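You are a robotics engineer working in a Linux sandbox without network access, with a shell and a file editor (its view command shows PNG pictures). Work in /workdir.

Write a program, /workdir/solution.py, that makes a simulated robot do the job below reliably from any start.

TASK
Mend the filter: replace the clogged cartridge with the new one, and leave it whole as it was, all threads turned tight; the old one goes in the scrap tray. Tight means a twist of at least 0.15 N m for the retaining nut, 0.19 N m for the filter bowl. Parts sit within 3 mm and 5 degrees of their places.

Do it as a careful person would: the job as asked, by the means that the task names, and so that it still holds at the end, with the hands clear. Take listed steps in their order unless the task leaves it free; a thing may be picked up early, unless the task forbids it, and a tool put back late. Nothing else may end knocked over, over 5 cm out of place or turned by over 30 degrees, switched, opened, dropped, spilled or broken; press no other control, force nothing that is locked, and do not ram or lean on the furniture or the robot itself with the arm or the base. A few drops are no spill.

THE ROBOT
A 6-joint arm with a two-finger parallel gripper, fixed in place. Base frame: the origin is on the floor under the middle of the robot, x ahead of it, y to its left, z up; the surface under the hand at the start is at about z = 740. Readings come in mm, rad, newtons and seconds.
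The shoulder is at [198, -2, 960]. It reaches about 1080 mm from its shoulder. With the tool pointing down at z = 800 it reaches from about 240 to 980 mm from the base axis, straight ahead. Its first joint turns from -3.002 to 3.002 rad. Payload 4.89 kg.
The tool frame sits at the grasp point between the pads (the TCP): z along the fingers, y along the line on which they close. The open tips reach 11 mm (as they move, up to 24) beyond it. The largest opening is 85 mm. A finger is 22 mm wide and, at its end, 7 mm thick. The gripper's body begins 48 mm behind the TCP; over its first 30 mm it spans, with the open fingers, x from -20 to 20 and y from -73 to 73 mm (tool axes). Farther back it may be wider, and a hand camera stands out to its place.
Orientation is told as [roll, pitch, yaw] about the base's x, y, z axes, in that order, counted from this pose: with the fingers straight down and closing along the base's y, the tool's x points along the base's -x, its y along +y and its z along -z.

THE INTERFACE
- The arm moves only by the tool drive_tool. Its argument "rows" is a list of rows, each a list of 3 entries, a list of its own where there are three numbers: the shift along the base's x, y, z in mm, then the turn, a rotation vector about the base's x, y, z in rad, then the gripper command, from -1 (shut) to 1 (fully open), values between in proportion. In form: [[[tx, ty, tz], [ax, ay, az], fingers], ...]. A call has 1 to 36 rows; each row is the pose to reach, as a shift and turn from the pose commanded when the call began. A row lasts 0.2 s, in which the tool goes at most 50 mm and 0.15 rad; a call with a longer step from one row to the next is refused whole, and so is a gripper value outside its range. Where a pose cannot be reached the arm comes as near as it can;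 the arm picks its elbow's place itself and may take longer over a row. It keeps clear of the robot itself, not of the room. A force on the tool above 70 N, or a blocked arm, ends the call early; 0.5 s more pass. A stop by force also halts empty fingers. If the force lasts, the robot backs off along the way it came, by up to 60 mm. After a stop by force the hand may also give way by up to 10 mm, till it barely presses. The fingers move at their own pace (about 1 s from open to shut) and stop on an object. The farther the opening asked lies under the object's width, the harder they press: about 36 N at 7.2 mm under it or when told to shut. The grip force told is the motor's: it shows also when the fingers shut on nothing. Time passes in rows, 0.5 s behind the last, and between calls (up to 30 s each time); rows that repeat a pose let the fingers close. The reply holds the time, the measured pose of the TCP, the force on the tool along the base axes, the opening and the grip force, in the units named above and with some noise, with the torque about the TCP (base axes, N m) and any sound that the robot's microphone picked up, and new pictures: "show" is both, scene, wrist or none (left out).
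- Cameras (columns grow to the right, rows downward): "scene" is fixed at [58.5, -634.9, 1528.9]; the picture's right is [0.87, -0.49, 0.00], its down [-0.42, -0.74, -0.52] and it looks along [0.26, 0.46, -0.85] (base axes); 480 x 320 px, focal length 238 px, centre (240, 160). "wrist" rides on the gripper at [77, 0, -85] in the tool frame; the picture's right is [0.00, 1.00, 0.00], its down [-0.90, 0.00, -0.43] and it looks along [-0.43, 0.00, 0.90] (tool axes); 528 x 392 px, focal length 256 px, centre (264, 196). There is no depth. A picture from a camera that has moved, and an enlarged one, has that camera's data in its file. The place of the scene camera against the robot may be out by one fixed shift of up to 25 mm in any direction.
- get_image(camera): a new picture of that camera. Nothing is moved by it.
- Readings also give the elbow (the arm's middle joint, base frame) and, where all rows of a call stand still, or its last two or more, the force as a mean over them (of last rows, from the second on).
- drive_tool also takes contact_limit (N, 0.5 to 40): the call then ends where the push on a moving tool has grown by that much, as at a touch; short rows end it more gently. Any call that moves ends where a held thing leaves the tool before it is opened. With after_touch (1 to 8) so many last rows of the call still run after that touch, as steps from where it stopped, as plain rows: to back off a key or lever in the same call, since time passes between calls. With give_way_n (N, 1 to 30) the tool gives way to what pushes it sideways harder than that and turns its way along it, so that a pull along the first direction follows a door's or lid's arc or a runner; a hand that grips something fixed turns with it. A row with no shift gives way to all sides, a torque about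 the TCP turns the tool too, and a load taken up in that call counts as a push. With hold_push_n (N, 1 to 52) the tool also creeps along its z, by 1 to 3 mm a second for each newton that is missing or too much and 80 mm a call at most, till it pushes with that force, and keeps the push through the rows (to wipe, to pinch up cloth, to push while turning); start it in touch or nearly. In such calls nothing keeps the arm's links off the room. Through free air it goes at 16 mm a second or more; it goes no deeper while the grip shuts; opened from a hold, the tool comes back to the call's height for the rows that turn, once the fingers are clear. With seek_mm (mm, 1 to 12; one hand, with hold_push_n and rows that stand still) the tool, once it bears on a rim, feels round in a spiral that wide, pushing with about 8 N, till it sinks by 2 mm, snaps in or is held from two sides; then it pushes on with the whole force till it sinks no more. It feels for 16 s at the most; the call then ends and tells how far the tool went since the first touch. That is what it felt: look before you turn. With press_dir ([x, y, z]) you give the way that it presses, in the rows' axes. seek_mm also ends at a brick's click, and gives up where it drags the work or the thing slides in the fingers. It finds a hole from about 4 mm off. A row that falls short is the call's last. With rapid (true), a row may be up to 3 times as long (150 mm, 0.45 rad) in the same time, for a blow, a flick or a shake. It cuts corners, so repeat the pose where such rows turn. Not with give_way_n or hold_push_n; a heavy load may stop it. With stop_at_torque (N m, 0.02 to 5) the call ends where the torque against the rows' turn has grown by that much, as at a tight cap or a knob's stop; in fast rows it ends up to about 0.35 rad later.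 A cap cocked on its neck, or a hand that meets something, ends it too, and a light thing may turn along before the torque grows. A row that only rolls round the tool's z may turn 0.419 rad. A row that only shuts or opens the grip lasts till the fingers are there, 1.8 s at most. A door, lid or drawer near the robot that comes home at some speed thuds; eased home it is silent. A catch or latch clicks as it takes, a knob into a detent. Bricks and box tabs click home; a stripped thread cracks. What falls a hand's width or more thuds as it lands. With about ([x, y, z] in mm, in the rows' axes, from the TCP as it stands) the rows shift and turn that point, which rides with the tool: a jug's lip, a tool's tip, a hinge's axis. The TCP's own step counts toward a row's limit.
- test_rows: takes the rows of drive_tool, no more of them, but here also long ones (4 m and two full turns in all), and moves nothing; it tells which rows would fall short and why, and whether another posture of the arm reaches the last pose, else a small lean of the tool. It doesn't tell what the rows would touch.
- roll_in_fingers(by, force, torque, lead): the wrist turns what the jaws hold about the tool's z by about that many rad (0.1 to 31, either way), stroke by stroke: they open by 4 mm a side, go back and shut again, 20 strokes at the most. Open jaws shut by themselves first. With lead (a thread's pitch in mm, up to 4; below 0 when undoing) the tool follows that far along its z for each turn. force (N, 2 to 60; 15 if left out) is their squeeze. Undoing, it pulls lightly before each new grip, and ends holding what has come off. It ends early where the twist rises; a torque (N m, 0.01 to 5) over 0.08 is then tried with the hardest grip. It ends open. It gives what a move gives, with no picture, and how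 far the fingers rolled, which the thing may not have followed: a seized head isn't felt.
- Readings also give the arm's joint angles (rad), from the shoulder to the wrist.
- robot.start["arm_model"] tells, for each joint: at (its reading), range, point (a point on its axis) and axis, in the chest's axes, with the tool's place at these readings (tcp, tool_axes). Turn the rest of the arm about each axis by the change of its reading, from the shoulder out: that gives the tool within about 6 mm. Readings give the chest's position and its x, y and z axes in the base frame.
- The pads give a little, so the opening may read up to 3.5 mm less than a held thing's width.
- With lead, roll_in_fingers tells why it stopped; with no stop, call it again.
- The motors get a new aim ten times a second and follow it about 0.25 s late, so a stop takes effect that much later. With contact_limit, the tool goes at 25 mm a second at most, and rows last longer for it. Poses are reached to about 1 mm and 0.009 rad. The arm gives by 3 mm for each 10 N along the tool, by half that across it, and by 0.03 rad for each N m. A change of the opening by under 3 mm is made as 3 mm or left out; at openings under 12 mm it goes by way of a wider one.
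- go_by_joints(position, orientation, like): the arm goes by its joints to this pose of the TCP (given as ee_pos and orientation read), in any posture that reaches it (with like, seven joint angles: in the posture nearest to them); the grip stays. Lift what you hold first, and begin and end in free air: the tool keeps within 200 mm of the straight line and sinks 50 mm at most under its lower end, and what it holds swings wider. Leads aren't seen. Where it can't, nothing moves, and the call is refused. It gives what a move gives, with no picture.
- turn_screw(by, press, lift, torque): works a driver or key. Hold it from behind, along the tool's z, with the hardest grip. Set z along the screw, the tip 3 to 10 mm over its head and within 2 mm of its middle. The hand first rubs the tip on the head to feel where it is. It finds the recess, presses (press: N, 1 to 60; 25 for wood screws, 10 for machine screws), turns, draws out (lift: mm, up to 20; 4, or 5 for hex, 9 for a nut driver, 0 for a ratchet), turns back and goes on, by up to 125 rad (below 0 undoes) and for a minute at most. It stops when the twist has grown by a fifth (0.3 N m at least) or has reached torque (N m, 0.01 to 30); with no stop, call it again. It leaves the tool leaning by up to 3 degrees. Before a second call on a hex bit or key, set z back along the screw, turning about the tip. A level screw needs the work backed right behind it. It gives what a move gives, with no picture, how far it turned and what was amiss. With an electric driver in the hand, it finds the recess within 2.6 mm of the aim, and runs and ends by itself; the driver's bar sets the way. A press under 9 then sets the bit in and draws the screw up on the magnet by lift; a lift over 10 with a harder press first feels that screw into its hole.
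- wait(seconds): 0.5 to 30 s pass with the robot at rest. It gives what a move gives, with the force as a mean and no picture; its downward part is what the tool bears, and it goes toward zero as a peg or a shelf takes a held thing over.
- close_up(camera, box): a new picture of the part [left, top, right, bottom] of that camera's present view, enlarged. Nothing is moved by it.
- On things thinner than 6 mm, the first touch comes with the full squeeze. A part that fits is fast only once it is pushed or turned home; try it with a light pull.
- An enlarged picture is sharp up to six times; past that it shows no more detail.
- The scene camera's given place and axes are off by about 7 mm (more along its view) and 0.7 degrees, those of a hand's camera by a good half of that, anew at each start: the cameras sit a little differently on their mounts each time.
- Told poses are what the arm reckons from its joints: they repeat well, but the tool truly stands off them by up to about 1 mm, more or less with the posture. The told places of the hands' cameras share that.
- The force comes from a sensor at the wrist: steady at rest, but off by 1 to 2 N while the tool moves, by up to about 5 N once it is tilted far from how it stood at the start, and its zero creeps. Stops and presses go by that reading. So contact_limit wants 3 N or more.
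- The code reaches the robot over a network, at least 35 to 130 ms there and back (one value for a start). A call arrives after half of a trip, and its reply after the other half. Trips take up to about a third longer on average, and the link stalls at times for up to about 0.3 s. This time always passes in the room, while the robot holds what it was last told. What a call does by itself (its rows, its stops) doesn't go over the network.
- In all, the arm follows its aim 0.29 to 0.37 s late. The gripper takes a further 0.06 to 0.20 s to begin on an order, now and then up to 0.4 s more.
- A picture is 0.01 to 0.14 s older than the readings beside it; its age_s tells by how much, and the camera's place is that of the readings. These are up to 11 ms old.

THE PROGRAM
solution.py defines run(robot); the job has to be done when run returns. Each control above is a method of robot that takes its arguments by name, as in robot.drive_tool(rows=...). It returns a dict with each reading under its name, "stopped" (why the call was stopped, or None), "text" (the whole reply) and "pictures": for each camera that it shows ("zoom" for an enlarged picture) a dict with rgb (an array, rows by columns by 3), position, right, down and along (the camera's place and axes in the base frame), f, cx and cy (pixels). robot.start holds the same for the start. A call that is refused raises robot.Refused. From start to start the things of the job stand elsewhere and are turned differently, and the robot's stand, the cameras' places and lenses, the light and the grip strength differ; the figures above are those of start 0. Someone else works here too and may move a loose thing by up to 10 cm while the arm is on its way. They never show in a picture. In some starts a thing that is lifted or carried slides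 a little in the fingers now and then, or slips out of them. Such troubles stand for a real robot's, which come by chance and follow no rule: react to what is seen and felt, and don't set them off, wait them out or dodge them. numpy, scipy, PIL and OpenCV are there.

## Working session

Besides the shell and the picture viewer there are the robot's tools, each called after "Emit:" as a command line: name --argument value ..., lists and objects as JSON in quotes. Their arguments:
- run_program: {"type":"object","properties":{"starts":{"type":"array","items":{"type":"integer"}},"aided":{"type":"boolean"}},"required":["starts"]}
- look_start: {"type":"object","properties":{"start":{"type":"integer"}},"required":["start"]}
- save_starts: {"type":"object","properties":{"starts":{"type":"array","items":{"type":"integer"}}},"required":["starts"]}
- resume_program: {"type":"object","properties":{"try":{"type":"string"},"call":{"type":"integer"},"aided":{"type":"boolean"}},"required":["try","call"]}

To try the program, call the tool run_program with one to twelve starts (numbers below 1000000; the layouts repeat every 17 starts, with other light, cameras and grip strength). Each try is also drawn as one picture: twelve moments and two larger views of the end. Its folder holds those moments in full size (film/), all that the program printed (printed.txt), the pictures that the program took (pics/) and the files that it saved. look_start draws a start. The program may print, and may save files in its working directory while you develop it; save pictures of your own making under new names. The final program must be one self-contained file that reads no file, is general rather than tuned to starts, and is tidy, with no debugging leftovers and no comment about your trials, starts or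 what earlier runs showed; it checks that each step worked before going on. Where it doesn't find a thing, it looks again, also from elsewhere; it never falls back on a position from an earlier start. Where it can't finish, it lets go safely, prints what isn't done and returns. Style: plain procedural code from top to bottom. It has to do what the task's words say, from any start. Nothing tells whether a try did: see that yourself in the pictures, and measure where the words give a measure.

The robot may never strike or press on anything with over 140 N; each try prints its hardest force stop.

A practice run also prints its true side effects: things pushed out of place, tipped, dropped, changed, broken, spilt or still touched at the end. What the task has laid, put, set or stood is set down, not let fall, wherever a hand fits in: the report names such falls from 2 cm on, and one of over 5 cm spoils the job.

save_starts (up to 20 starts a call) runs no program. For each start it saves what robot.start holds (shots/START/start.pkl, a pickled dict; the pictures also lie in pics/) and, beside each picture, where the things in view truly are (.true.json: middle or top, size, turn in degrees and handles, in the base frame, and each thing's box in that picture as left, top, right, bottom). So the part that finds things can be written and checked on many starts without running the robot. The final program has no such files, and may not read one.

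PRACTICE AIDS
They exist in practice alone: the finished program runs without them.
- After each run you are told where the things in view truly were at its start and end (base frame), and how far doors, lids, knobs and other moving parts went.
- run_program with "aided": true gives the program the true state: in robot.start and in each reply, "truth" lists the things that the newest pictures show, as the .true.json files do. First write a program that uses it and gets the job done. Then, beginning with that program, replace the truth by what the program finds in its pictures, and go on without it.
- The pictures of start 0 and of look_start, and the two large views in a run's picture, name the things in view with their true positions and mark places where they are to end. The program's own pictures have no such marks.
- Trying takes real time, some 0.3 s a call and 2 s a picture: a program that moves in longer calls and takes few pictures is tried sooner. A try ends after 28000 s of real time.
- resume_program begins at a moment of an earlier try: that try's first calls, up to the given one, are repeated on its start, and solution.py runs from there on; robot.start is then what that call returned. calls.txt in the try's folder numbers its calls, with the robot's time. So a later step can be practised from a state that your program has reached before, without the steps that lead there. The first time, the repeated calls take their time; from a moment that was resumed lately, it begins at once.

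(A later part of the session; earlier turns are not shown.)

Emit:
resume_program --try "054_start507" --call 451 --aided true

```text
start 507: the program ran to its end; ended at 1165 s after 32 calls; force stops 0; side effects: none; picture: runs/056_start507/film.png
truly, at the start (base frame, mm): cartridge middle [348.0, -585.0, 757.0], turned 100.0 degrees; bowl guard middle [520.0, -700.0, 836.0], turned -180.0 degrees; scrap tray top [276.0, -750.0, 744.0], turned -155.0 degrees; scrap tray middle [276.0, -750.0, 752.0], turned -155.0 degrees
truly, at the end (base frame, mm): cartridge middle [520.0, -700.0, 824.0], turned 83.0 degrees; baffle middle [520.0, -700.0, 846.0], turned 168.0 degrees; retaining nut middle [520.0, -700.0, 860.0], turned 54.0 degrees; filter bowl middle [520.0, -700.0, 840.0], turned -67.0 degrees; bowl guard middle [440.0, -580.0, 786.0], turned -179.0 degrees; scrap tray top [276.0, -750.0, 744.0], turned -155.0 degrees; leaflet middle [527.0, -970.0, 873.0], turned 179.0 degrees; scrap tray middle [276.0, -750.0, 752.0], turned -155.0 degrees
from -67.0 wound [ 0.01 -0.  ] free at -67 T [-0.    0.01  0.02 -0.    0.01  0.02  0.01  0.01 -0.   -0.    0.01  0.02  0.01 -0.  ]
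calls 32 cpu 0
```

```bash
cd /workdir/dev; ./build.sh clean; cmp src/main_v7.py ../solution.py && echo same; cmp src/main.py src/main_v7.py && echo same2; wc -l ../solution.py; cat build.sh; ls src; cat src/x_probe.py; cat src/x_wound.py; cat src/x_go.py
```

```text
1286 /workdir/solution.py
same
same2
1286 ../solution.py
#!/bin/bash
cd /workdir/dev/src
if [ "$1" = clean ]; then cp main.py /workdir/solution.py; else cat main.py devtail.py $@ > /workdir/solution.py; fi
python3 -c "import ast;ast.parse(open('/workdir/solution.py').read())" && wc -l /workdir/solution.py
devtail.py
main.py
main_v1.py
main_v2.py
main_v3.py
main_v4.py
main_v5.py
main_v6.py
main_v7.py
x_206.py
x_capture.py
x_drop.py
x_fault.py
x_go.py
x_probe.py
x_reach.py
x_resume.py
x_short.py
x_wound.py
def _run(robot):
    arm.update(robot=robot, reading=robot.start, pose=np.zeros(5), opening=50, holds=None, pivot=np.array([60., 0]))
    arm["pose"][3] = bearing(robot.start['ee_pos'])
    arm["pose"], arm["axes"] = measured()
    world.update(fitted=set())
    name = 'retaining nut' if abs(robot.start['grip_width']) < 45 else 'filter bowl'
    def yaw():
        return [(t['yaw']) for t in robot.get_image(camera='wrist')['truth'] if t['name'] == name][0]
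    home = arm['pose'].copy(); W = robot.start['grip_width']
    def show(tag):
        r = arm['reading']; print(tag, f"T{r['ft_torque'][2]:.2f} F{r['force']} w{r['grip_width']} g{r['grasp_force']} hand{np.degrees(measured()[0][3] - home[3]):.0f} nut{yaw():.0f}", [l for l in r['text'].split('\n') if 'heard' in l])
    def turn(by, rate=0.04, **kw):
        set_fingers(0); move(yaw=arm['pose'][3] + by, turn=rate, **kw); show(f'turn {by} {rate} {kw}')
        if kw and not DEV.get('said'): DEV['said'] = 1; print(arm['reading']['stopped'])
        set_fingers(W); move(home[:3], home[3], 0.0)
    def roll(**kw):
        arm['reading'] = robot.roll_in_fingers(**kw); arm['pose'], arm['axes'] = measured(); show(f'roll {kw}')
        print([l for l in arm['reading']['text'].split('\n') if not l.split(':')[0].strip() in arm['reading']][:6]); set_fingers(W); move(home[:3], home[3], 0.0)
    def back(to):
        turn(np.radians(to - yaw()))
    def wound():
        set_fingers(0); y0 = yaw(); out = []
        for k in range(14):
            move(yaw=arm['pose'][3] + 0.06); out.append(((yaw() - y0) % 360, -arm['reading']['ft_torque'][2]))
        set_fingers(W); move(home[:3], home[3], 0.0)
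        a, T = np.array(out).T; a[a > 300] = 0; k = (0.25 if 'nut' in name else 0.34) / 28.6
        r = least_squares(lambda x: x[0] + k * np.maximum(x[1] - a, 0) - T, [0.02, 20])
        print('from', y0, 'wound', r.x.round(2), 'free at', round(y0 + r.x[1]), 'T', T.round(2))
    exec(PLAN)
PLAN = """
wound(); turn(-1.0)
for k in range(4): turn(-1.8)
for k in range(3): turn(-1.8, 0.015)
"""
_screw = screw_down
def screw_down(name, lift):
    _screw(name, lift)
    def yaw():
        return [t['yaw'] for t in arm['robot'].get_image(camera='wrist')['truth'] if t['name'] == TRUE[name]][0]
    y0 = yaw(); out = []
    move(yaw=bearing(world['filter']) - 1.5); set_fingers(0); g = arm['reading']['grasp_force']; zero = 0
    for k in range(40):
        move(yaw=arm['pose'][3] + 0.08); out.append(((yaw() - y0 + 20) % 360 - 20, -arm['reading']['ft_torque'][2]))
        if k > 8 and max(t for a, t in out[-6:]) < 0.06 and out[-1][0] - out[-6][0] > 18: break
    a, T = np.array(out).T; k = (0.25 if name == 'nut' else 0.34) / 28.6; use = a > 2
    r = least_squares(lambda x: (x[0] + k * np.maximum(x[1] - a, 0) - T)[use], [0.02, 25])
    print(name, 'grip', g, 'yaw', y0, 'wound', r.x.round(2), ' '.join(f'{x:.0f}:{t:.2f}' for x, t in out))
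    set_fingers(PARTS[name]['width'] + 12)
    _screw(name, 0.2); print('  again', yaw())
PLAN = "wound()"
```

```bash
cd /workdir; ls runs | tail -30; sed -n 1,420p solution.py
```

```text
050_start322
050_start323
051_start320
052_start400
052_start401
052_start402
052_start403
052_start404
052_start405
052_start406
052_start407
052_start408
052_start409
052_start410
052_start411
053_start319
054_start500
054_start501
054_start502
054_start503
054_start504
054_start505
054_start506
054_start507
054_start508
054_start509
054_start510
054_start511
055_start504
056_start507
"""Mends the air filter: strips it down, swaps the cartridge and builds it up again.

Lengths are in mm and angles in rad. A tool pose is [x, y, z, yaw, tilt]. Every part is round, so
its pose is its foot and its axis. Heights on the filter are counted from the table top.
"""
from contextlib import suppress

import cv2
import numpy as np
from scipy.linalg import null_space
from scipy.ndimage import distance_transform_edt, map_coordinates, median_filter
from scipy.optimize import least_squares, minimize
from scipy.spatial.transform import Rotation

UP = np.array([0.0, 0.0, 1.0])
FINGERS_DOWN = np.diag([-1.0, 1.0, -1.0])
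ROUGH_TABLE = 740.0
SURVEY_HEIGHT, CLEAR_HEIGHT = 360.0, 135.0
TIP_REACH, FINGER_WIDTH = 23.2, 22.0
CELL, WORK_REACH, MAP_REACH, ARM_REACH = 5.0, 480.0, 720.0, 1100.0

# drums: (radius, from, to) along the axis; rims: (radius, height) of holes and other sharp circles;
# rests: slants of the axis (degrees) at which the part can rest; mark: height of the coloured spot;
# seat: height of the foot on the filter; grip: TCP above the foot; thread: how far the part screws down;
# tight: the twist that tells a thread is home, and the most to give it after that.
CARTRIDGE = dict(height=34, radius=13.3, width=26.5, mark=17, seat=67, grip=38, thread=0,
                 drums=[(13.3, 0, 34)], rims=[(8.4, 0), (8.4, 34)], rests=(0, 90))
PARTS = {
    "guard": dict(height=92, radius=25.5, width=51, mark=46, seat=50, grip=75, thread=0,
                  drums=[(25.5, 0, 92)], rims=[(22.6, 0), (7.5, 92)], rests=(0, 90, 180)),
    "bowl": dict(height=100, radius=22, width=44, mark=94, seat=50, grip=73, thread=5, pitch=2, tight=(0.33, 0.45),
                 drums=[(22, 0, 84), (5.4, 88, 96.5)], rims=[(3, 100)], rests=(0, 90)),
    "nut": dict(height=17, radius=11.3, width=22.7, mark=10, seat=112, grip=26.5, thread=6, pitch=1, tight=(0.22, 0.7),
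                drums=[(6.5, 0, 5), (11.3, 5, 17)], rims=[(3.1, 0), (3.1, 17)], rests=(0, 42, 90, 180)),
    "baffle": dict(height=11.3, radius=16.5, width=25, mark=6, seat=101, grip=28.5, thread=0,
                   drums=[(16.5, 0, 2.7), (12.5, 2.7, 11.3)], rims=[(3.3, 0), (3.3, 11.3)], rests=(0, 115, 180)),
    "old cartridge": CARTRIDGE,
    "new cartridge": CARTRIDGE,
}
STUD_TOP, BOWL_TOP, TRAY_FLOOR, TRAY_RIM = 123, 150, 4, 24
GUARD_WINDOWS = 6

# Hue (degrees) and its tolerance, range of saturation, range of brightness relative to the surroundings.
COLOURS = {
    "guard": (215, 22, 0.5, 1, 0.15, 99),
    "bowl": (43, 15, 0.35, 1, 0.4, 99),
    "nut": (357, 14, 0.45, 1, 0.3, 99),
    "baffle": (42, 12, 0.55, 1, 0.4, 99),
    "old cartridge": (28, 14, 0.3, 0.58, 0.2, 1.4),
    "new cartridge": (0, 181, 0, 0.25, 1.22, 99),
    "tray": (21, 10, 0.6, 1, 0.6, 99),
}
DARKER_THAN_TRAY = 0.88

arm = {}
world = {}


class Trouble(Exception):
    """A step did not work."""


class OutOfReach(Trouble):
    """The arm cannot get to a pose."""


# ---------------------------------------------------------------- geometry

def unit(vectors):
    return vectors / np.linalg.norm(vectors, axis=-1, keepdims=True)


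def heading(angle):
    return np.array([np.cos(angle), np.sin(angle), 0.0])


def bearing(point):
    return np.arctan2(point[1], point[0])


def wrapped(angle, near=0.0):
    return near + (angle - near + np.pi) % (2 * np.pi) - np.pi


def apart(points, other):
    """Distance seen from above."""
    return np.linalg.norm(np.asarray(points)[..., :2] - np.asarray(other)[..., :2], axis=-1)


def above(point, height):
    """The point that lies this high over the table, straight over or under the given one."""
    return np.array([point[0], point[1], world["table"] + height])


def tool_axes(yaw, tilt):
    return Rotation.from_euler("yz", [tilt, yaw]).as_matrix() @ FINGERS_DOWN


def middle_of(name, foot, axis):
    return foot + axis * PARTS[name]["height"] / 2


def underside(name, foot, axis):
    """How high the lowest point of a part is over the table."""
    slant = np.linalg.norm(axis[:2])
    return min(foot[2] + z * axis[2] - radius * slant for radius, *ends in PARTS[name]["drums"] for z in ends) - world["table"]


# ---------------------------------------------------------------- moving the arm

def measured():
    """The tool's pose and axes as they were last read."""
    roll, tilt, yaw = arm["reading"]["orientation"]
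    pose = np.array([*arm["reading"]["ee_pos"], wrapped(yaw, arm["pose"][3]), tilt])
    return pose, Rotation.from_euler("xyz", [roll, tilt, yaw]).as_matrix() @ FINGERS_DOWN


def step_to(pose):
    """The shift and the turn from the commanded pose to another one."""
    return pose[:3] - arm["pose"][:3], Rotation.from_matrix(tool_axes(*pose[3:]) @ arm["axes"].T).as_rotvec()


def send(steps, **limits):
    """Runs one call of (shift, turn) rows and returns why it stopped, if it did."""
    fingers = float(np.clip(arm["opening"] / 42.5 - 1, -1, 1))
    rows = [[list(map(float, shift)), list(map(float, turn)), fingers] for shift, turn in steps]
    arm["reading"] = arm["robot"].drive_tool(rows=rows, **limits)
    return arm["reading"]["stopped"]


def check_grip():
    name = arm["holds"]
    if name and (arm["reading"]["grip_width"] < arm["width"] - 9 or "left the tool" in (arm["reading"]["stopped"] or "")):
        arm["holds"] = None
        world["lost at"] = measured()[0][:3]
        raise Trouble(f"the {name} slipped out of the fingers")


def move(place=None, yaw=None, tilt=None, step=35.0, turn=0.13, **limits):
    """Drives the tool along a straight line. Returns whether one of the limits ended the move.

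    Rows count from the commanded pose, so arm["pose"] keeps track of that.
    """
    if arm["holds"] not in world["fitted"] and np.abs(measured()[0] - arm["pose"])[:3].max() > 2:
        arm["pose"] = np.array([*measured()[0][:3], *arm["pose"][3:]])
    start = arm["pose"]
    goal = np.array([*(start[:3] if place is None else place),
                     start[3] if yaw is None else yaw, start[4] if tilt is None else tilt])
    count = int(max(np.linalg.norm((goal - start)[:3]) / step, np.abs(goal - start)[3:].sum() / turn)) + 1
    poses = [*np.linspace(start, goal, count + 1)[1:], goal, goal]
    while poses:
        batch, poses = poses[:24], poses[24:]
        stopped = send(map(step_to, batch), **limits)
        arm["pose"], arm["axes"] = batch[-1], tool_axes(*batch[-1][3:])
        if stopped and "row's line" in stopped:
            way = unit((goal - start)[:3] + 1e-9)
            arm["pose"] = np.array([*(start[:3] + way * (way @ (measured()[0] - start)[:3])), *goal[3:]])
        elif stopped or "out of reach" in arm["reading"]["text"]:
            arm["pose"] = batch[len(batch) // 2]
            arm["pose"], arm["axes"] = measured()
        check_grip()
        if stopped and "left the tool" in stopped:
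            return move(goal[:3], *goal[3:], step, turn, **limits)
        if stopped and not limits:
            raise Trouble(f"the arm was stopped ({stopped})")
        if stopped:
            return True
        if np.abs(arm["pose"] - batch[-1])[:3].max() > 8 or np.abs(arm["pose"] - batch[-1])[3:].max() > 0.1:
            raise OutOfReach("the arm cannot reach the place")
    return False


def can_reach(poses):
    rows = [[list(map(float, shift)), list(map(float, turn)), 1.0] for shift, turn in map(step_to, poses)]
    return "short by" not in arm["robot"].test_rows(rows=rows)["text"]


def set_fingers(opening):
    arm["opening"] = opening
    send([(np.zeros(3), np.zeros(3))] * 3)


def close_on(name, foot=None, axis=UP):
    """Grips a part, and notes its pose in the hand. If no pose is given, it stands at its usual depth in the fingers."""
    part = PARTS[name]
    least, most = part["width"], 2 * part["radius"]
    if abs(axis @ arm["axes"][:, 1]) > 0.2:
        least, most = min(least, part["height"]), np.hypot(most, part["height"])
    set_fingers(0)
    if not least - 4 < arm["reading"]["grip_width"] < most + 4:
        set_fingers(most + 18)
        raise Trouble(f"the fingers did not close on the {name}")
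    reach = -part["grip"] * UP if foot is None else foot - arm["pose"][:3]
    arm.update(holds=name, width=arm["reading"]["grip_width"], grasp=np.array([reach, axis]) @ arm["axes"])


def held_pose():
    reach, axis = arm["grasp"] @ arm["axes"].T
    return arm["pose"][:3] + reach, axis


def hang():
    """How far the fingers, or what they hold, reach down under the TCP."""
    return max(arm["pose"][2] - world["table"] - underside(arm["holds"], *held_pose()), 20) if arm["holds"] else 26


def let_go(gap=16):
    arm["holds"] = None
    set_fingers(arm["width"] + gap)


def feel_down(height, force=4, step=2):
    """Lowers the TCP toward this height over the table. Returns the height of a touch, or None."""
    if move(above(arm["pose"], height), step=step, contact_limit=force):
        return arm["pose"][2] - world["table"]
    return None


def seek():
    """Feels round with a light push till the held part drops over what it stands on. Returns the TCP's height then."""
    send([(np.zeros(3), np.zeros(3))] * 3, hold_push_n=8, seek_mm=5)
    arm["pose"], arm["axes"] = measured()
    check_grip()
    return arm["pose"][2] - world["table"]


def safe_height():
    """The TCP height at which the fingers, and what they hold, pass over the filter and the parts."""
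    top = BOWL_TOP if "bowl" in world["fitted"] else STUD_TOP + 6
    return top + 20 + hang()


def within_reach(point, height):
    """The point at this height, drawn toward the arm's first joint if the upright hand does not get that far."""
    reach = np.sqrt(928 ** 2 - (height + 50) ** 2)
    return above(arm["pivot"] + (point[:2] - arm["pivot"]) * min(1, reach / apart(point, arm["pivot"])), height)


def rise():
    """Goes up to the safe height. A leaning hand is righted on the way, as soon as it is clear of the parts."""
    if abs(arm["pose"][4]) > 0.05:
        height = max(arm["pose"][2] - world["table"], CLEAR_HEIGHT)
        move(above(arm["pose"], height), step=15)
        move(within_reach(arm["pose"], height), tilt=0.0)
    if arm["pose"][2] < world["table"] + safe_height() - 1:
        move(within_reach(arm["pose"], safe_height()), step=15 if arm["holds"] else 35)


def travel(point, yaw=None, height=None):
    """Goes up and across to stand over a point with the fingers down, or as near as the arm reaches at that height."""
    height = safe_height() if height is None else height
    rise()
    move(within_reach(point, height), bearing(point) if yaw is None else yaw, 0.0, step=25 if arm["holds"] else 40)


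# ---------------------------------------------------------------- pictures

def view_of(picture, correction):
    """A picture with its camera put right by a shift and a turn in the camera's own axes."""
    axes = np.array([picture["right"], picture["down"], picture["along"]], float).T
    return dict(rgb=picture["rgb"], picture=picture, eye=picture["position"] + axes @ correction[:3],
                axes=axes @ Rotation.from_rotvec(correction[3:]).as_matrix(),
                f=picture["f"], centre=np.array([picture["cx"], picture["cy"]]) - 0.5)


def project(view, points):
    local = (points - view["eye"]) @ view["axes"]
    return view["centre"] + view["f"] * local[..., :2] / np.maximum(local[..., 2:], 1)


def unproject(view, pixels, height):
    flat = (np.asarray(pixels, float) - view["centre"]) / view["f"]
    rays = np.insert(flat, 2, 1.0, axis=-1) @ view["axes"].T
    return view["eye"] + rays * (world["table"] + height - view["eye"][2]) / np.minimum(rays[..., 2:], -1e-3)


def sample(image, pixels):
    at = [pixels[..., 1].ravel(), pixels[..., 0].ravel()]
    return map_coordinates(image.astype(np.float32, copy=False), at, order=1).reshape(pixels.shape[:-1])


def look():
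    return view_of(arm["robot"].get_image(camera="wrist")["pictures"]["wrist"], world["correction"])


def look_from(point, height=SURVEY_HEIGHT, yaw=None):
    """A picture from over a point, or from as far as the arm gets on the way there."""
    if not arm["holds"]:
        arm["opening"] = 85
    with suppress(OutOfReach):
        travel(point, yaw, height)
    return look()


def look_closely(point, radius):
    """An enlarged picture of what lies within a radius of a point."""
    pose, axes = measured()
    lens = arm["lens"]
    view = dict(lens, eye=pose[:3] + axes @ lens["eye"], axes=axes @ lens["axes"])
    view["eye"] = view["eye"] + view["axes"] @ world["correction"][:3]
    size = np.array(lens["rgb"].shape[1::-1])
    half = size / size[1] * np.clip(view["f"] * radius / ((point - view["eye"]) @ view["axes"][:, 2]), 34, size[1] / 2)
    centre = np.clip(project(view, point), half, size - half)
    box = [int(round(edge)) for edge in (*(centre - half), *(centre + half))]
    return view_of(arm["robot"].close_up(camera="wrist", box=box)["pictures"]["zoom"], world["correction"])


def covered(view, bodies):
    """Which pixels are covered by convex bodies, each given by points on it."""
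    mask = np.zeros(view["rgb"].shape[:2], np.uint8)
    for points in bodies:
        cv2.fillConvexPoly(mask, cv2.convexHull(np.int32(np.clip(project(view, points), -9999, 9999))), 1)
    return mask > 0


def colour_mask(view, name):
    if "hsv" not in view:
        smooth = cv2.GaussianBlur(view["rgb"].astype(np.float32), (0, 0), 0.7)
        hue, saturation, _ = cv2.split(cv2.cvtColor(smooth / np.float32(world["grey"]), cv2.COLOR_RGB2HSV))
        small = cv2.resize(view["rgb"].max(2), None, fx=64 / view["f"], fy=64 / view["f"], interpolation=cv2.INTER_AREA)
        surroundings = cv2.resize(cv2.medianBlur(small, 21), hue.shape[::-1])
        view["hsv"] = hue, saturation, smooth.max(2) / np.maximum(surroundings, 0.85 * world["grey"].max())
    hue, saturation, value = view["hsv"]
    middle, spread, pale, vivid, dark, bright = COLOURS[name]
    if name == "old cartridge":
        corners = np.array([above(corner, height) for corner in world["tray"] for height in (0, TRAY_RIM + 5)])
        bright = np.where(covered(view, [corners]), DARKER_THAN_TRAY, bright)
    return ((np.abs((hue - middle + 180) % 360 - 180) < spread) & (saturation >= pale) & (saturation <= vivid)
            & (value > dark) & (value < bright))


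def blobs(view, name):
    """The convex outlines of the solid patches of a thing's colour, each with its middle and area in pixels."""
    mask = cv2.morphologyEx(colour_mask(view, name).astype(np.uint8), cv2.MORPH_CLOSE, np.ones((3, 3), np.uint8))
    _, labels, stats, _ = cv2.connectedComponentsWithStats(mask)
    found = []
    for label in np.flatnonzero(stats[1:, cv2.CC_STAT_AREA] > 7) + 1:
        hull = cv2.convexHull(cv2.findNonZero((labels == label).astype(np.uint8))).astype(np.float32)
        pixel, area = middle_and_area(hull)
        if 4 < area < 3 * stats[label, cv2.CC_STAT_AREA]:
            found.append((hull, pixel, area))
    return found


def middle_and_area(hull):
    moments = cv2.moments(hull)
    return np.array([moments["m10"], moments["m01"]]) / max(moments["m00"], 1e-6), moments["m00"]


def outline(part, foot, axis, eye):
    """Points and tangents along those edges of a part that can be seen from the eye."""
    high = (eye - foot) @ axis
    across = eye - foot - high * axis + [1e-6, 2e-6, 3e-6]
    off = np.linalg.norm(across)
    frame = np.array([across / off, np.cross(axis, across / off), axis])
    points, tangents = [], []
    for radius, z in part["rims"] + [(radius, z) for radius, *ends in part["drums"] for z in ends]:
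        for angle in np.linspace(0, 2 * np.pi, int(16 + 2.5 * radius), endpoint=False):
            points.append(radius * heading(angle) + z * UP)
            tangents.append(heading(angle + np.pi / 2))
    for radius, low, top in part["drums"]:
        for z in np.arange(low + 1.5, top - 1, 3) if off > radius else ():
            for side in (-1, 1):
                points.append(radius * heading(side * np.arccos(radius / off)) + z * UP)
                tangents.append(UP)
    points, tangents = np.array(points), np.array(tangents)
    sight = points[:, None] + unit([off, 0, high] - points)[:, None] * np.geomspace(0.7, 90, 24)[:, None]
    seen = np.ones(len(points), bool)
    for radius, low, top in part["drums"]:
        seen &= ~((apart(sight, [0, 0]) < radius - 0.1) & (sight[..., 2] > low + 0.1) & (sight[..., 2] < top - 0.1)).any(1)
    return foot + points[seen] @ frame, tangents[seen] @ frame


def edge_strength(view, blur, pixels, normals):
    if blur not in view:
        image = cv2.GaussianBlur(np.log(view["rgb"].astype(np.float32) + 25), (0, 0), blur) * blur / 8
        dx, dy = cv2.Sobel(image, cv2.CV_32F, 1, 0), cv2.Sobel(image, cv2.CV_32F, 0, 1)
        view[blur] = [(dx * dx).sum(2), (dx * dy).sum(2), (dy * dy).sum(2)]
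    xx, xy, yy = (sample(image, pixels) for image in view[blur])
    nx, ny = normals.T
    return np.sqrt(np.maximum(xx * nx * nx + 2 * xy * nx * ny + yy * ny * ny, 0))


def fit(view, name, foot, axis, shifts, turns=(), blurs=(8, 4, 2, 1)):
    """Moves a part's outline along the given shifts and turns till it lies on the picture's edges.

    Returns the share of the outline that then has an edge under it, the foot and the axis.
    """
    part = PARTS[name]
    shifts = np.reshape(shifts, (-1, 3))
    turns = np.reshape(turns, (-1, 3)) / (part["height"] / 2 + 10)
    count = len(shifts) + len(turns)

    def moved(amounts, points):
        turn = Rotation.from_rotvec(amounts[len(shifts):] @ turns).as_matrix()
        return middle + (points - middle) @ turn.T + amounts[:len(shifts)] @ shifts

    def cost(amounts):
        return -np.sqrt(edge_strength(view, blur, project(view, moved(amounts, points)), normals) + 0.003).mean()

    for blur in blurs:
        middle = foot + axis * part["height"] / 2
        points, tangents = outline(part, foot, axis, view["eye"])
        pixels = project(view, points)
        inside = (pixels > 3).all(1) & (pixels < np.array(view["rgb"].shape[1::-1]) - 4).all(1)
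        if inside.mean() < 0.5:
            return 0.0, foot, axis
        normals = unit(project(view, points + 0.1 * tangents) - pixels)[inside, ::-1] * [1, -1]
        points = points[inside]
        step = blur * np.linalg.norm(middle - view["eye"]) / view["f"]
        simplex = np.vstack([np.zeros(count), step * np.eye(count)])
        best = minimize(cost, simplex[0], method="Nelder-Mead",
                        options=dict(initial_simplex=simplex, xatol=step / 30, fatol=1e-4)).x
        foot, tip = moved(best, np.array([foot, foot + axis]))
        axis = unit(tip - foot)
    across = project(view, moved(best, points)) + np.arange(-8, 9)[:, None, None] * normals
    profile = edge_strength(view, 1, across, normals)
    peak = profile[6:11].max(0)
    return np.mean((peak >= 0.8 * profile.max(0)) & (peak > 2 * np.median(profile, 0))), foot, axis
```

Emit:
run_program --starts '[512,513,514,515,516,517,518,519,520,521,522,523]'

```text
start 512: the program ran to its end; ended at 1188 s after 478 calls; force stops 0; side effects: none; picture: runs/057_start512/film.png
truly, at the start (base frame, mm): cartridge middle [389.0, -553.0, 757.0], turned 143.0 degrees; bowl guard middle [470.0, -700.0, 836.0], turned 180.0 degrees; scrap tray top [223.0, -675.0, 744.0], turned -147.0 degrees; scrap tray middle [223.0, -675.0, 752.0], turned -147.0 degrees
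truly, at the end (base frame, mm): cartridge middle [470.0, -700.0, 824.0], turned -128.0 degrees; retaining nut middle [470.0, -700.0, 860.0], turned 68.0 degrees; filter bowl middle [470.0, -700.0, 840.0], turned 132.0 degrees; bowl guard middle [470.0, -700.0, 836.0], turned 179.0 degrees; clogged cartridge middle [222.0, -676.0, 761.0], turned 164.0 degrees; scrap tray top [223.0, -675.0, 744.0], turned -147.0 degrees; leaflet middle [399.0, -995.0, 873.0], turned 178.0 degrees; scrap tray middle [223.0, -675.0, 752.0], turned -147.0 degrees
The filter has its new cartridge and is whole and tight; the old one is in the tray.

start 513: the program ran to its end; ended at 1207 s after 478 calls; force stops 0; side effects: none; picture: runs/057_start513/film.png
truly, at the start (base frame, mm): cartridge middle [438.0, -584.0, 757.0], turned 170.0 degrees; filter bowl middle [620.0, -650.0, 840.0], turned 180.0 degrees; bowl guard middle [620.0, -650.0, 836.0], turned 180.0 degrees; scrap tray top [405.0, -698.0, 744.0], turned 162.0 degrees
truly, at the end (base frame, mm): cartridge middle [620.0, -650.0, 824.0], turned 143.0 degrees; retaining nut middle [620.0, -650.0, 860.0], turned 63.0 degrees; filter bowl middle [620.0, -650.0, 840.0], turned 124.0 degrees; bowl guard middle [620.0, -650.0, 836.0], turned -179.0 degrees; clogged cartridge middle [407.0, -699.0, 761.0], turned 155.0 degrees; scrap tray top [405.0, -698.0, 744.0], turned 162.0 degrees; leaflet middle [626.0, -892.0, 873.0], turned 177.0 degrees; scrap tray middle [405.0, -698.0, 752.0], turned 162.0 degrees
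The filter has its new cartridge and is whole and tight; the old one is in the tray.

start 514: the program ran to its end; ended at 1279 s after 510 calls; force stops 0; side effects: none; picture: runs/057_start514/film.png
truly, at the start (base frame, mm): cartridge middle [351.0, -665.0, 757.0], turned -132.0 degrees; filter bowl middle [520.0, -700.0, 840.0], turned 180.0 degrees; bowl guard middle [520.0, -700.0, 836.0], turned -180.0 degrees; scrap tray top [223.0, -602.0, 744.0], turned 54.0 degrees; scrap tray middle [223.0, -602.0, 752.0], turned 54.0 degrees
truly, at the end (base frame, mm): cartridge middle [520.0, -700.0, 824.0], turned -89.0 degrees; retaining nut middle [520.0, -700.0, 860.0], turned 67.0 degrees; filter bowl middle [520.0, -700.0, 840.0], turned 133.0 degrees; bowl guard middle [520.0, -700.0, 836.0], turned 180.0 degrees; clogged cartridge middle [224.0, -602.0, 761.0], turned 164.0 degrees; scrap tray top [223.0, -602.0, 744.0], turned 54.0 degrees; leaflet middle [484.0, -898.0, 873.0], turned -178.0 degrees; scrap tray middle [223.0, -602.0, 752.0], turned 54.0 degrees
Trying again: the nut has shifted in the fingers.
Trying again: the nut is no longer where it was.
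The filter has its new cartridge and is whole and tight; the old one is in the tray.

start 515: the program ran to its end; ended at 1192 s after 480 calls; force stops 0; side effects: none; picture: runs/057_start515/film.png
truly, at the start (base frame, mm): cartridge middle [536.0, 321.0, 757.0], turned 111.0 degrees; filter bowl middle [600.0, 470.0, 840.0], turned -90.0 degrees; bowl guard middle [600.0, 470.0, 836.0], turned -90.0 degrees; scrap tray top [614.0, 193.0, 744.0], turned 64.0 degrees
truly, at the end (base frame, mm): cartridge middle [600.0, 470.0, 824.0], turned 164.0 degrees; retaining nut middle [600.0, 470.0, 860.0], turned 157.0 degrees; filter bowl middle [600.0, 470.0, 840.0], turned -139.0 degrees; bowl guard middle [600.0, 470.0, 836.0], turned -90.0 degrees; clogged cartridge middle [615.0, 194.0, 761.0], turned -122.0 degrees; scrap tray top [614.0, 193.0, 744.0], turned 64.0 degrees; leaflet middle [889.0, 502.0, 873.0], turned -86.0 degrees; scrap tray middle [614.0, 193.0, 752.0], turned 64.0 degrees
The filter has its new cartridge and is whole and tight; the old one is in the tray.

start 516: the program ran to its end; ended at 1170 s after 478 calls; force stops 0; side effects: none; picture: runs/057_start516/film.png
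truly, at the start (base frame, mm): cartridge middle [480.0, 388.0, 757.0], turned -19.0 degrees; filter bowl middle [600.0, 570.0, 840.0], turned -90.0 degrees; bowl guard middle [600.0, 570.0, 836.0], turned -90.0 degrees; clogged cartridge middle [600.0, 570.0, 824.0], turned -90.0 degrees; scrap tray top [618.0, 234.0, 744.0], turned 17.0 degrees; scrap tray middle [618.0, 234.0, 752.0], turned 17.0 degrees
truly, at the end (base frame, mm): cartridge middle [600.0, 570.0, 824.0], turned -15.0 degrees; retaining nut middle [600.0, 570.0, 860.0], turned 158.0 degrees; filter bowl middle [600.0, 570.0, 840.0], turned -138.0 degrees; bowl guard middle [600.0, 570.0, 836.0], turned -90.0 degrees; clogged cartridge middle [620.0, 235.0, 761.0], turned -56.0 degrees; scrap tray top [618.0, 234.0, 744.0], turned 17.0 degrees; leaflet middle [845.0, 633.0, 873.0], turned -103.0 degrees; scrap tray middle [618.0, 234.0, 752.0], turned 17.0 degrees
The filter has its new cartridge and is whole and tight; the old one is in the tray.

start 517: the program ran to its end; ended at 1196 s after 480 calls; force stops 0; side effects: none; picture: runs/057_start517/film.png
truly, at the start (base frame, mm): cartridge middle [414.0, -685.0, 757.0], turned 143.0 degrees; filter bowl middle [520.0, -650.0, 840.0], turned 180.0 degrees; bowl guard middle [520.0, -650.0, 836.0], turned 180.0 degrees; scrap tray top [276.0, -503.0, 744.0], turned -175.0 degrees; solenoid valve middle [-400.0, -695.0, 770.0], turned -172.0 degrees; blanking block middle [-465.0, -700.0, 755.0], turned -175.0 degrees
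truly, at the end (base frame, mm): retaining nut middle [520.0, -650.0, 860.0], turned 63.0 degrees; filter bowl middle [520.0, -650.0, 840.0], turned 130.0 degrees; bowl guard middle [520.0, -650.0, 836.0], turned 179.0 degrees; clogged cartridge middle [277.0, -504.0, 761.0], turned 170.0 degrees; scrap tray top [276.0, -503.0, 744.0], turned -175.0 degrees; leaflet middle [585.0, -922.0, 873.0], turned 171.0 degrees; scrap tray middle [276.0, -503.0, 752.0], turned -175.0 degrees
The filter has its new cartridge and is whole and tight; the old one is in the tray.

start 518: the program ran to its end; ended at 1203 s after 480 calls; force stops 0; side effects: none; picture: runs/057_start518/film.png
truly, at the start (base frame, mm): cartridge middle [380.0, -724.0, 757.0], turned -69.0 degrees; bowl guard middle [570.0, -650.0, 836.0], turned 180.0 degrees; scrap tray top [403.0, -577.0, 744.0], turned -63.0 degrees
truly, at the end (base frame, mm): cartridge middle [570.0, -650.0, 824.0], turned -56.0 degrees; retaining nut middle [570.0, -650.0, 860.0], turned 60.0 degrees; filter bowl middle [570.0, -650.0, 840.0], turned 131.0 degrees; bowl guard middle [570.0, -650.0, 836.0], turned 180.0 degrees; clogged cartridge middle [404.0, -578.0, 761.0], turned -129.0 degrees; scrap tray top [403.0, -577.0, 744.0], turned -63.0 degrees; leaflet middle [514.0, -895.0, 873.0], turned -178.0 degrees; scrap tray middle [403.0, -577.0, 752.0], turned -63.0 degrees
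The filter has its new cartridge and is whole and tight; the old one is in the tray.

start 519: the program ran to its end; ended at 1191 s after 486 calls; force stops 0; side effects: none; picture: runs/057_start519/film.png
truly, at the start (base frame, mm): cartridge middle [602.0, 162.0, 757.0], turned -29.0 degrees; filter bowl middle [600.0, 470.0, 840.0], turned -90.0 degrees; bowl guard middle [600.0, 470.0, 836.0], turned -90.0 degrees; scrap tray top [522.0, 331.0, 744.0], turned -35.0 degrees
truly, at the end (base frame, mm): cartridge middle [600.0, 470.0, 824.0], turned -6.0 degrees; retaining nut middle [600.0, 470.0, 860.0], turned 145.0 degrees; filter bowl middle [600.0, 470.0, 840.0], turned -140.0 degrees; bowl guard middle [600.0, 470.0, 836.0], turned -90.0 degrees; clogged cartridge middle [523.0, 332.0, 761.0], turned -96.0 degrees; scrap tray top [522.0, 331.0, 744.0], turned -35.0 degrees; leaflet middle [791.0, 564.0, 873.0], turned -88.0 degrees; scrap tray middle [522.0, 331.0, 752.0], turned -35.0 degrees
Trying again: the nut is no longer where it was.
The filter has its new cartridge and is whole and tight; the old one is in the tray.

start 520: the program ran to its end; ended at 1216 s after 480 calls; force stops 0; side effects: none; picture: runs/057_start520/film.png
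truly, at the start (base frame, mm): cartridge middle [569.0, 335.0, 757.0], turned 138.0 degrees; bowl guard middle [600.0, 470.0, 836.0], turned -90.0 degrees; scrap tray top [722.0, 150.0, 744.0], turned -99.0 degrees
truly, at the end (base frame, mm): cartridge middle [600.0, 470.0, 824.0], turned 145.0 degrees; retaining nut middle [600.0, 470.0, 860.0], turned 159.0 degrees; filter bowl middle [600.0, 470.0, 840.0], turned -137.0 degrees; bowl guard middle [600.0, 470.0, 836.0], turned -91.0 degrees; clogged cartridge middle [722.0, 149.0, 761.0], turned -117.0 degrees; scrap tray top [722.0, 150.0, 744.0], turned -99.0 degrees; leaflet middle [787.0, 580.0, 873.0], turned -100.0 degrees
The filter has its new cartridge and is whole and tight; the old one is in the tray.

start 521: the program ran to its end; ended at 1192 s after 479 calls; force stops 0; side effects: none; picture: runs/057_start521/film.png
truly, at the start (base frame, mm): cartridge middle [398.0, -544.0, 757.0], turned -18.0 degrees; bowl guard middle [470.0, -650.0, 836.0], turned 180.0 degrees; scrap tray top [174.0, -715.0, 744.0], turned 154.0 degrees
truly, at the end (base frame, mm): cartridge middle [470.0, -650.0, 824.0], turned -75.0 degrees; retaining nut middle [470.0, -650.0, 860.0], turned 52.0 degrees; filter bowl middle [470.0, -650.0, 840.0], turned 130.0 degrees; bowl guard middle [470.0, -650.0, 836.0], turned 180.0 degrees; clogged cartridge middle [174.0, -717.0, 761.0], turned 146.0 degrees; scrap tray top [174.0, -715.0, 744.0], turned 154.0 degrees; leaflet middle [508.0, -901.0, 873.0], turned 166.0 degrees; scrap tray middle [174.0, -715.0, 752.0], turned 154.0 degrees
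The filter has its new cartridge and is whole and tight; the old one is in the tray.

start 522: the program ran to its end; ended at 1170 s after 479 calls; force stops 0; side effects: none; picture: runs/057_start522/film.png
truly, at the start (base frame, mm): cartridge middle [513.0, 273.0, 757.0], turned 53.0 degrees; filter bowl middle [600.0, 470.0, 840.0], turned -90.0 degrees; bowl guard middle [600.0, 470.0, 836.0], turned -90.0 degrees; clogged cartridge middle [600.0, 470.0, 824.0], turned -90.0 degrees; scrap tray top [641.0, 176.0, 744.0], turned -94.0 degrees; scrap tray middle [641.0, 176.0, 752.0], turned -94.0 degrees
truly, at the end (base frame, mm): cartridge middle [600.0, 470.0, 824.0], turned 40.0 degrees; retaining nut middle [600.0, 470.0, 860.0], turned 161.0 degrees; filter bowl middle [600.0, 470.0, 840.0], turned -138.0 degrees; bowl guard middle [600.0, 470.0, 836.0], turned -90.0 degrees; clogged cartridge middle [642.0, 176.0, 761.0], turned -113.0 degrees; scrap tray top [641.0, 176.0, 744.0], turned -94.0 degrees; leaflet middle [819.0, 355.0, 873.0], turned -91.0 degrees; scrap tray middle [641.0, 176.0, 752.0], turned -94.0 degrees
The filter has its new cartridge and is whole and tight; the old one is in the tray.

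start 523: the program ran to its end; ended at 1238 s after 480 calls; force stops 0; side effects: none; picture: runs/057_start523/film.png
truly, at the start (base frame, mm): cartridge middle [696.0, 608.0, 757.0], turned -81.0 degrees; bowl guard middle [600.0, 570.0, 836.0], turned -90.0 degrees; scrap tray top [563.0, 330.0, 744.0], turned -5.0 degrees; scrap tray middle [563.0, 330.0, 752.0], turned -5.0 degrees
truly, at the end (base frame, mm): retaining nut middle [600.0, 570.0, 860.0], turned 151.0 degrees; filter bowl middle [600.0, 570.0, 840.0], turned -139.0 degrees; bowl guard middle [600.0, 570.0, 836.0], turned -90.0 degrees; clogged cartridge middle [564.0, 331.0, 761.0], turned -81.0 degrees; scrap tray top [563.0, 330.0, 744.0], turned -5.0 degrees; leaflet middle [871.0, 547.0, 873.0], turned -99.0 degrees; scrap tray middle [563.0, 330.0, 752.0], turned -5.0 degrees
The filter has its new cartridge and is whole and tight; the old one is in the tray.
```

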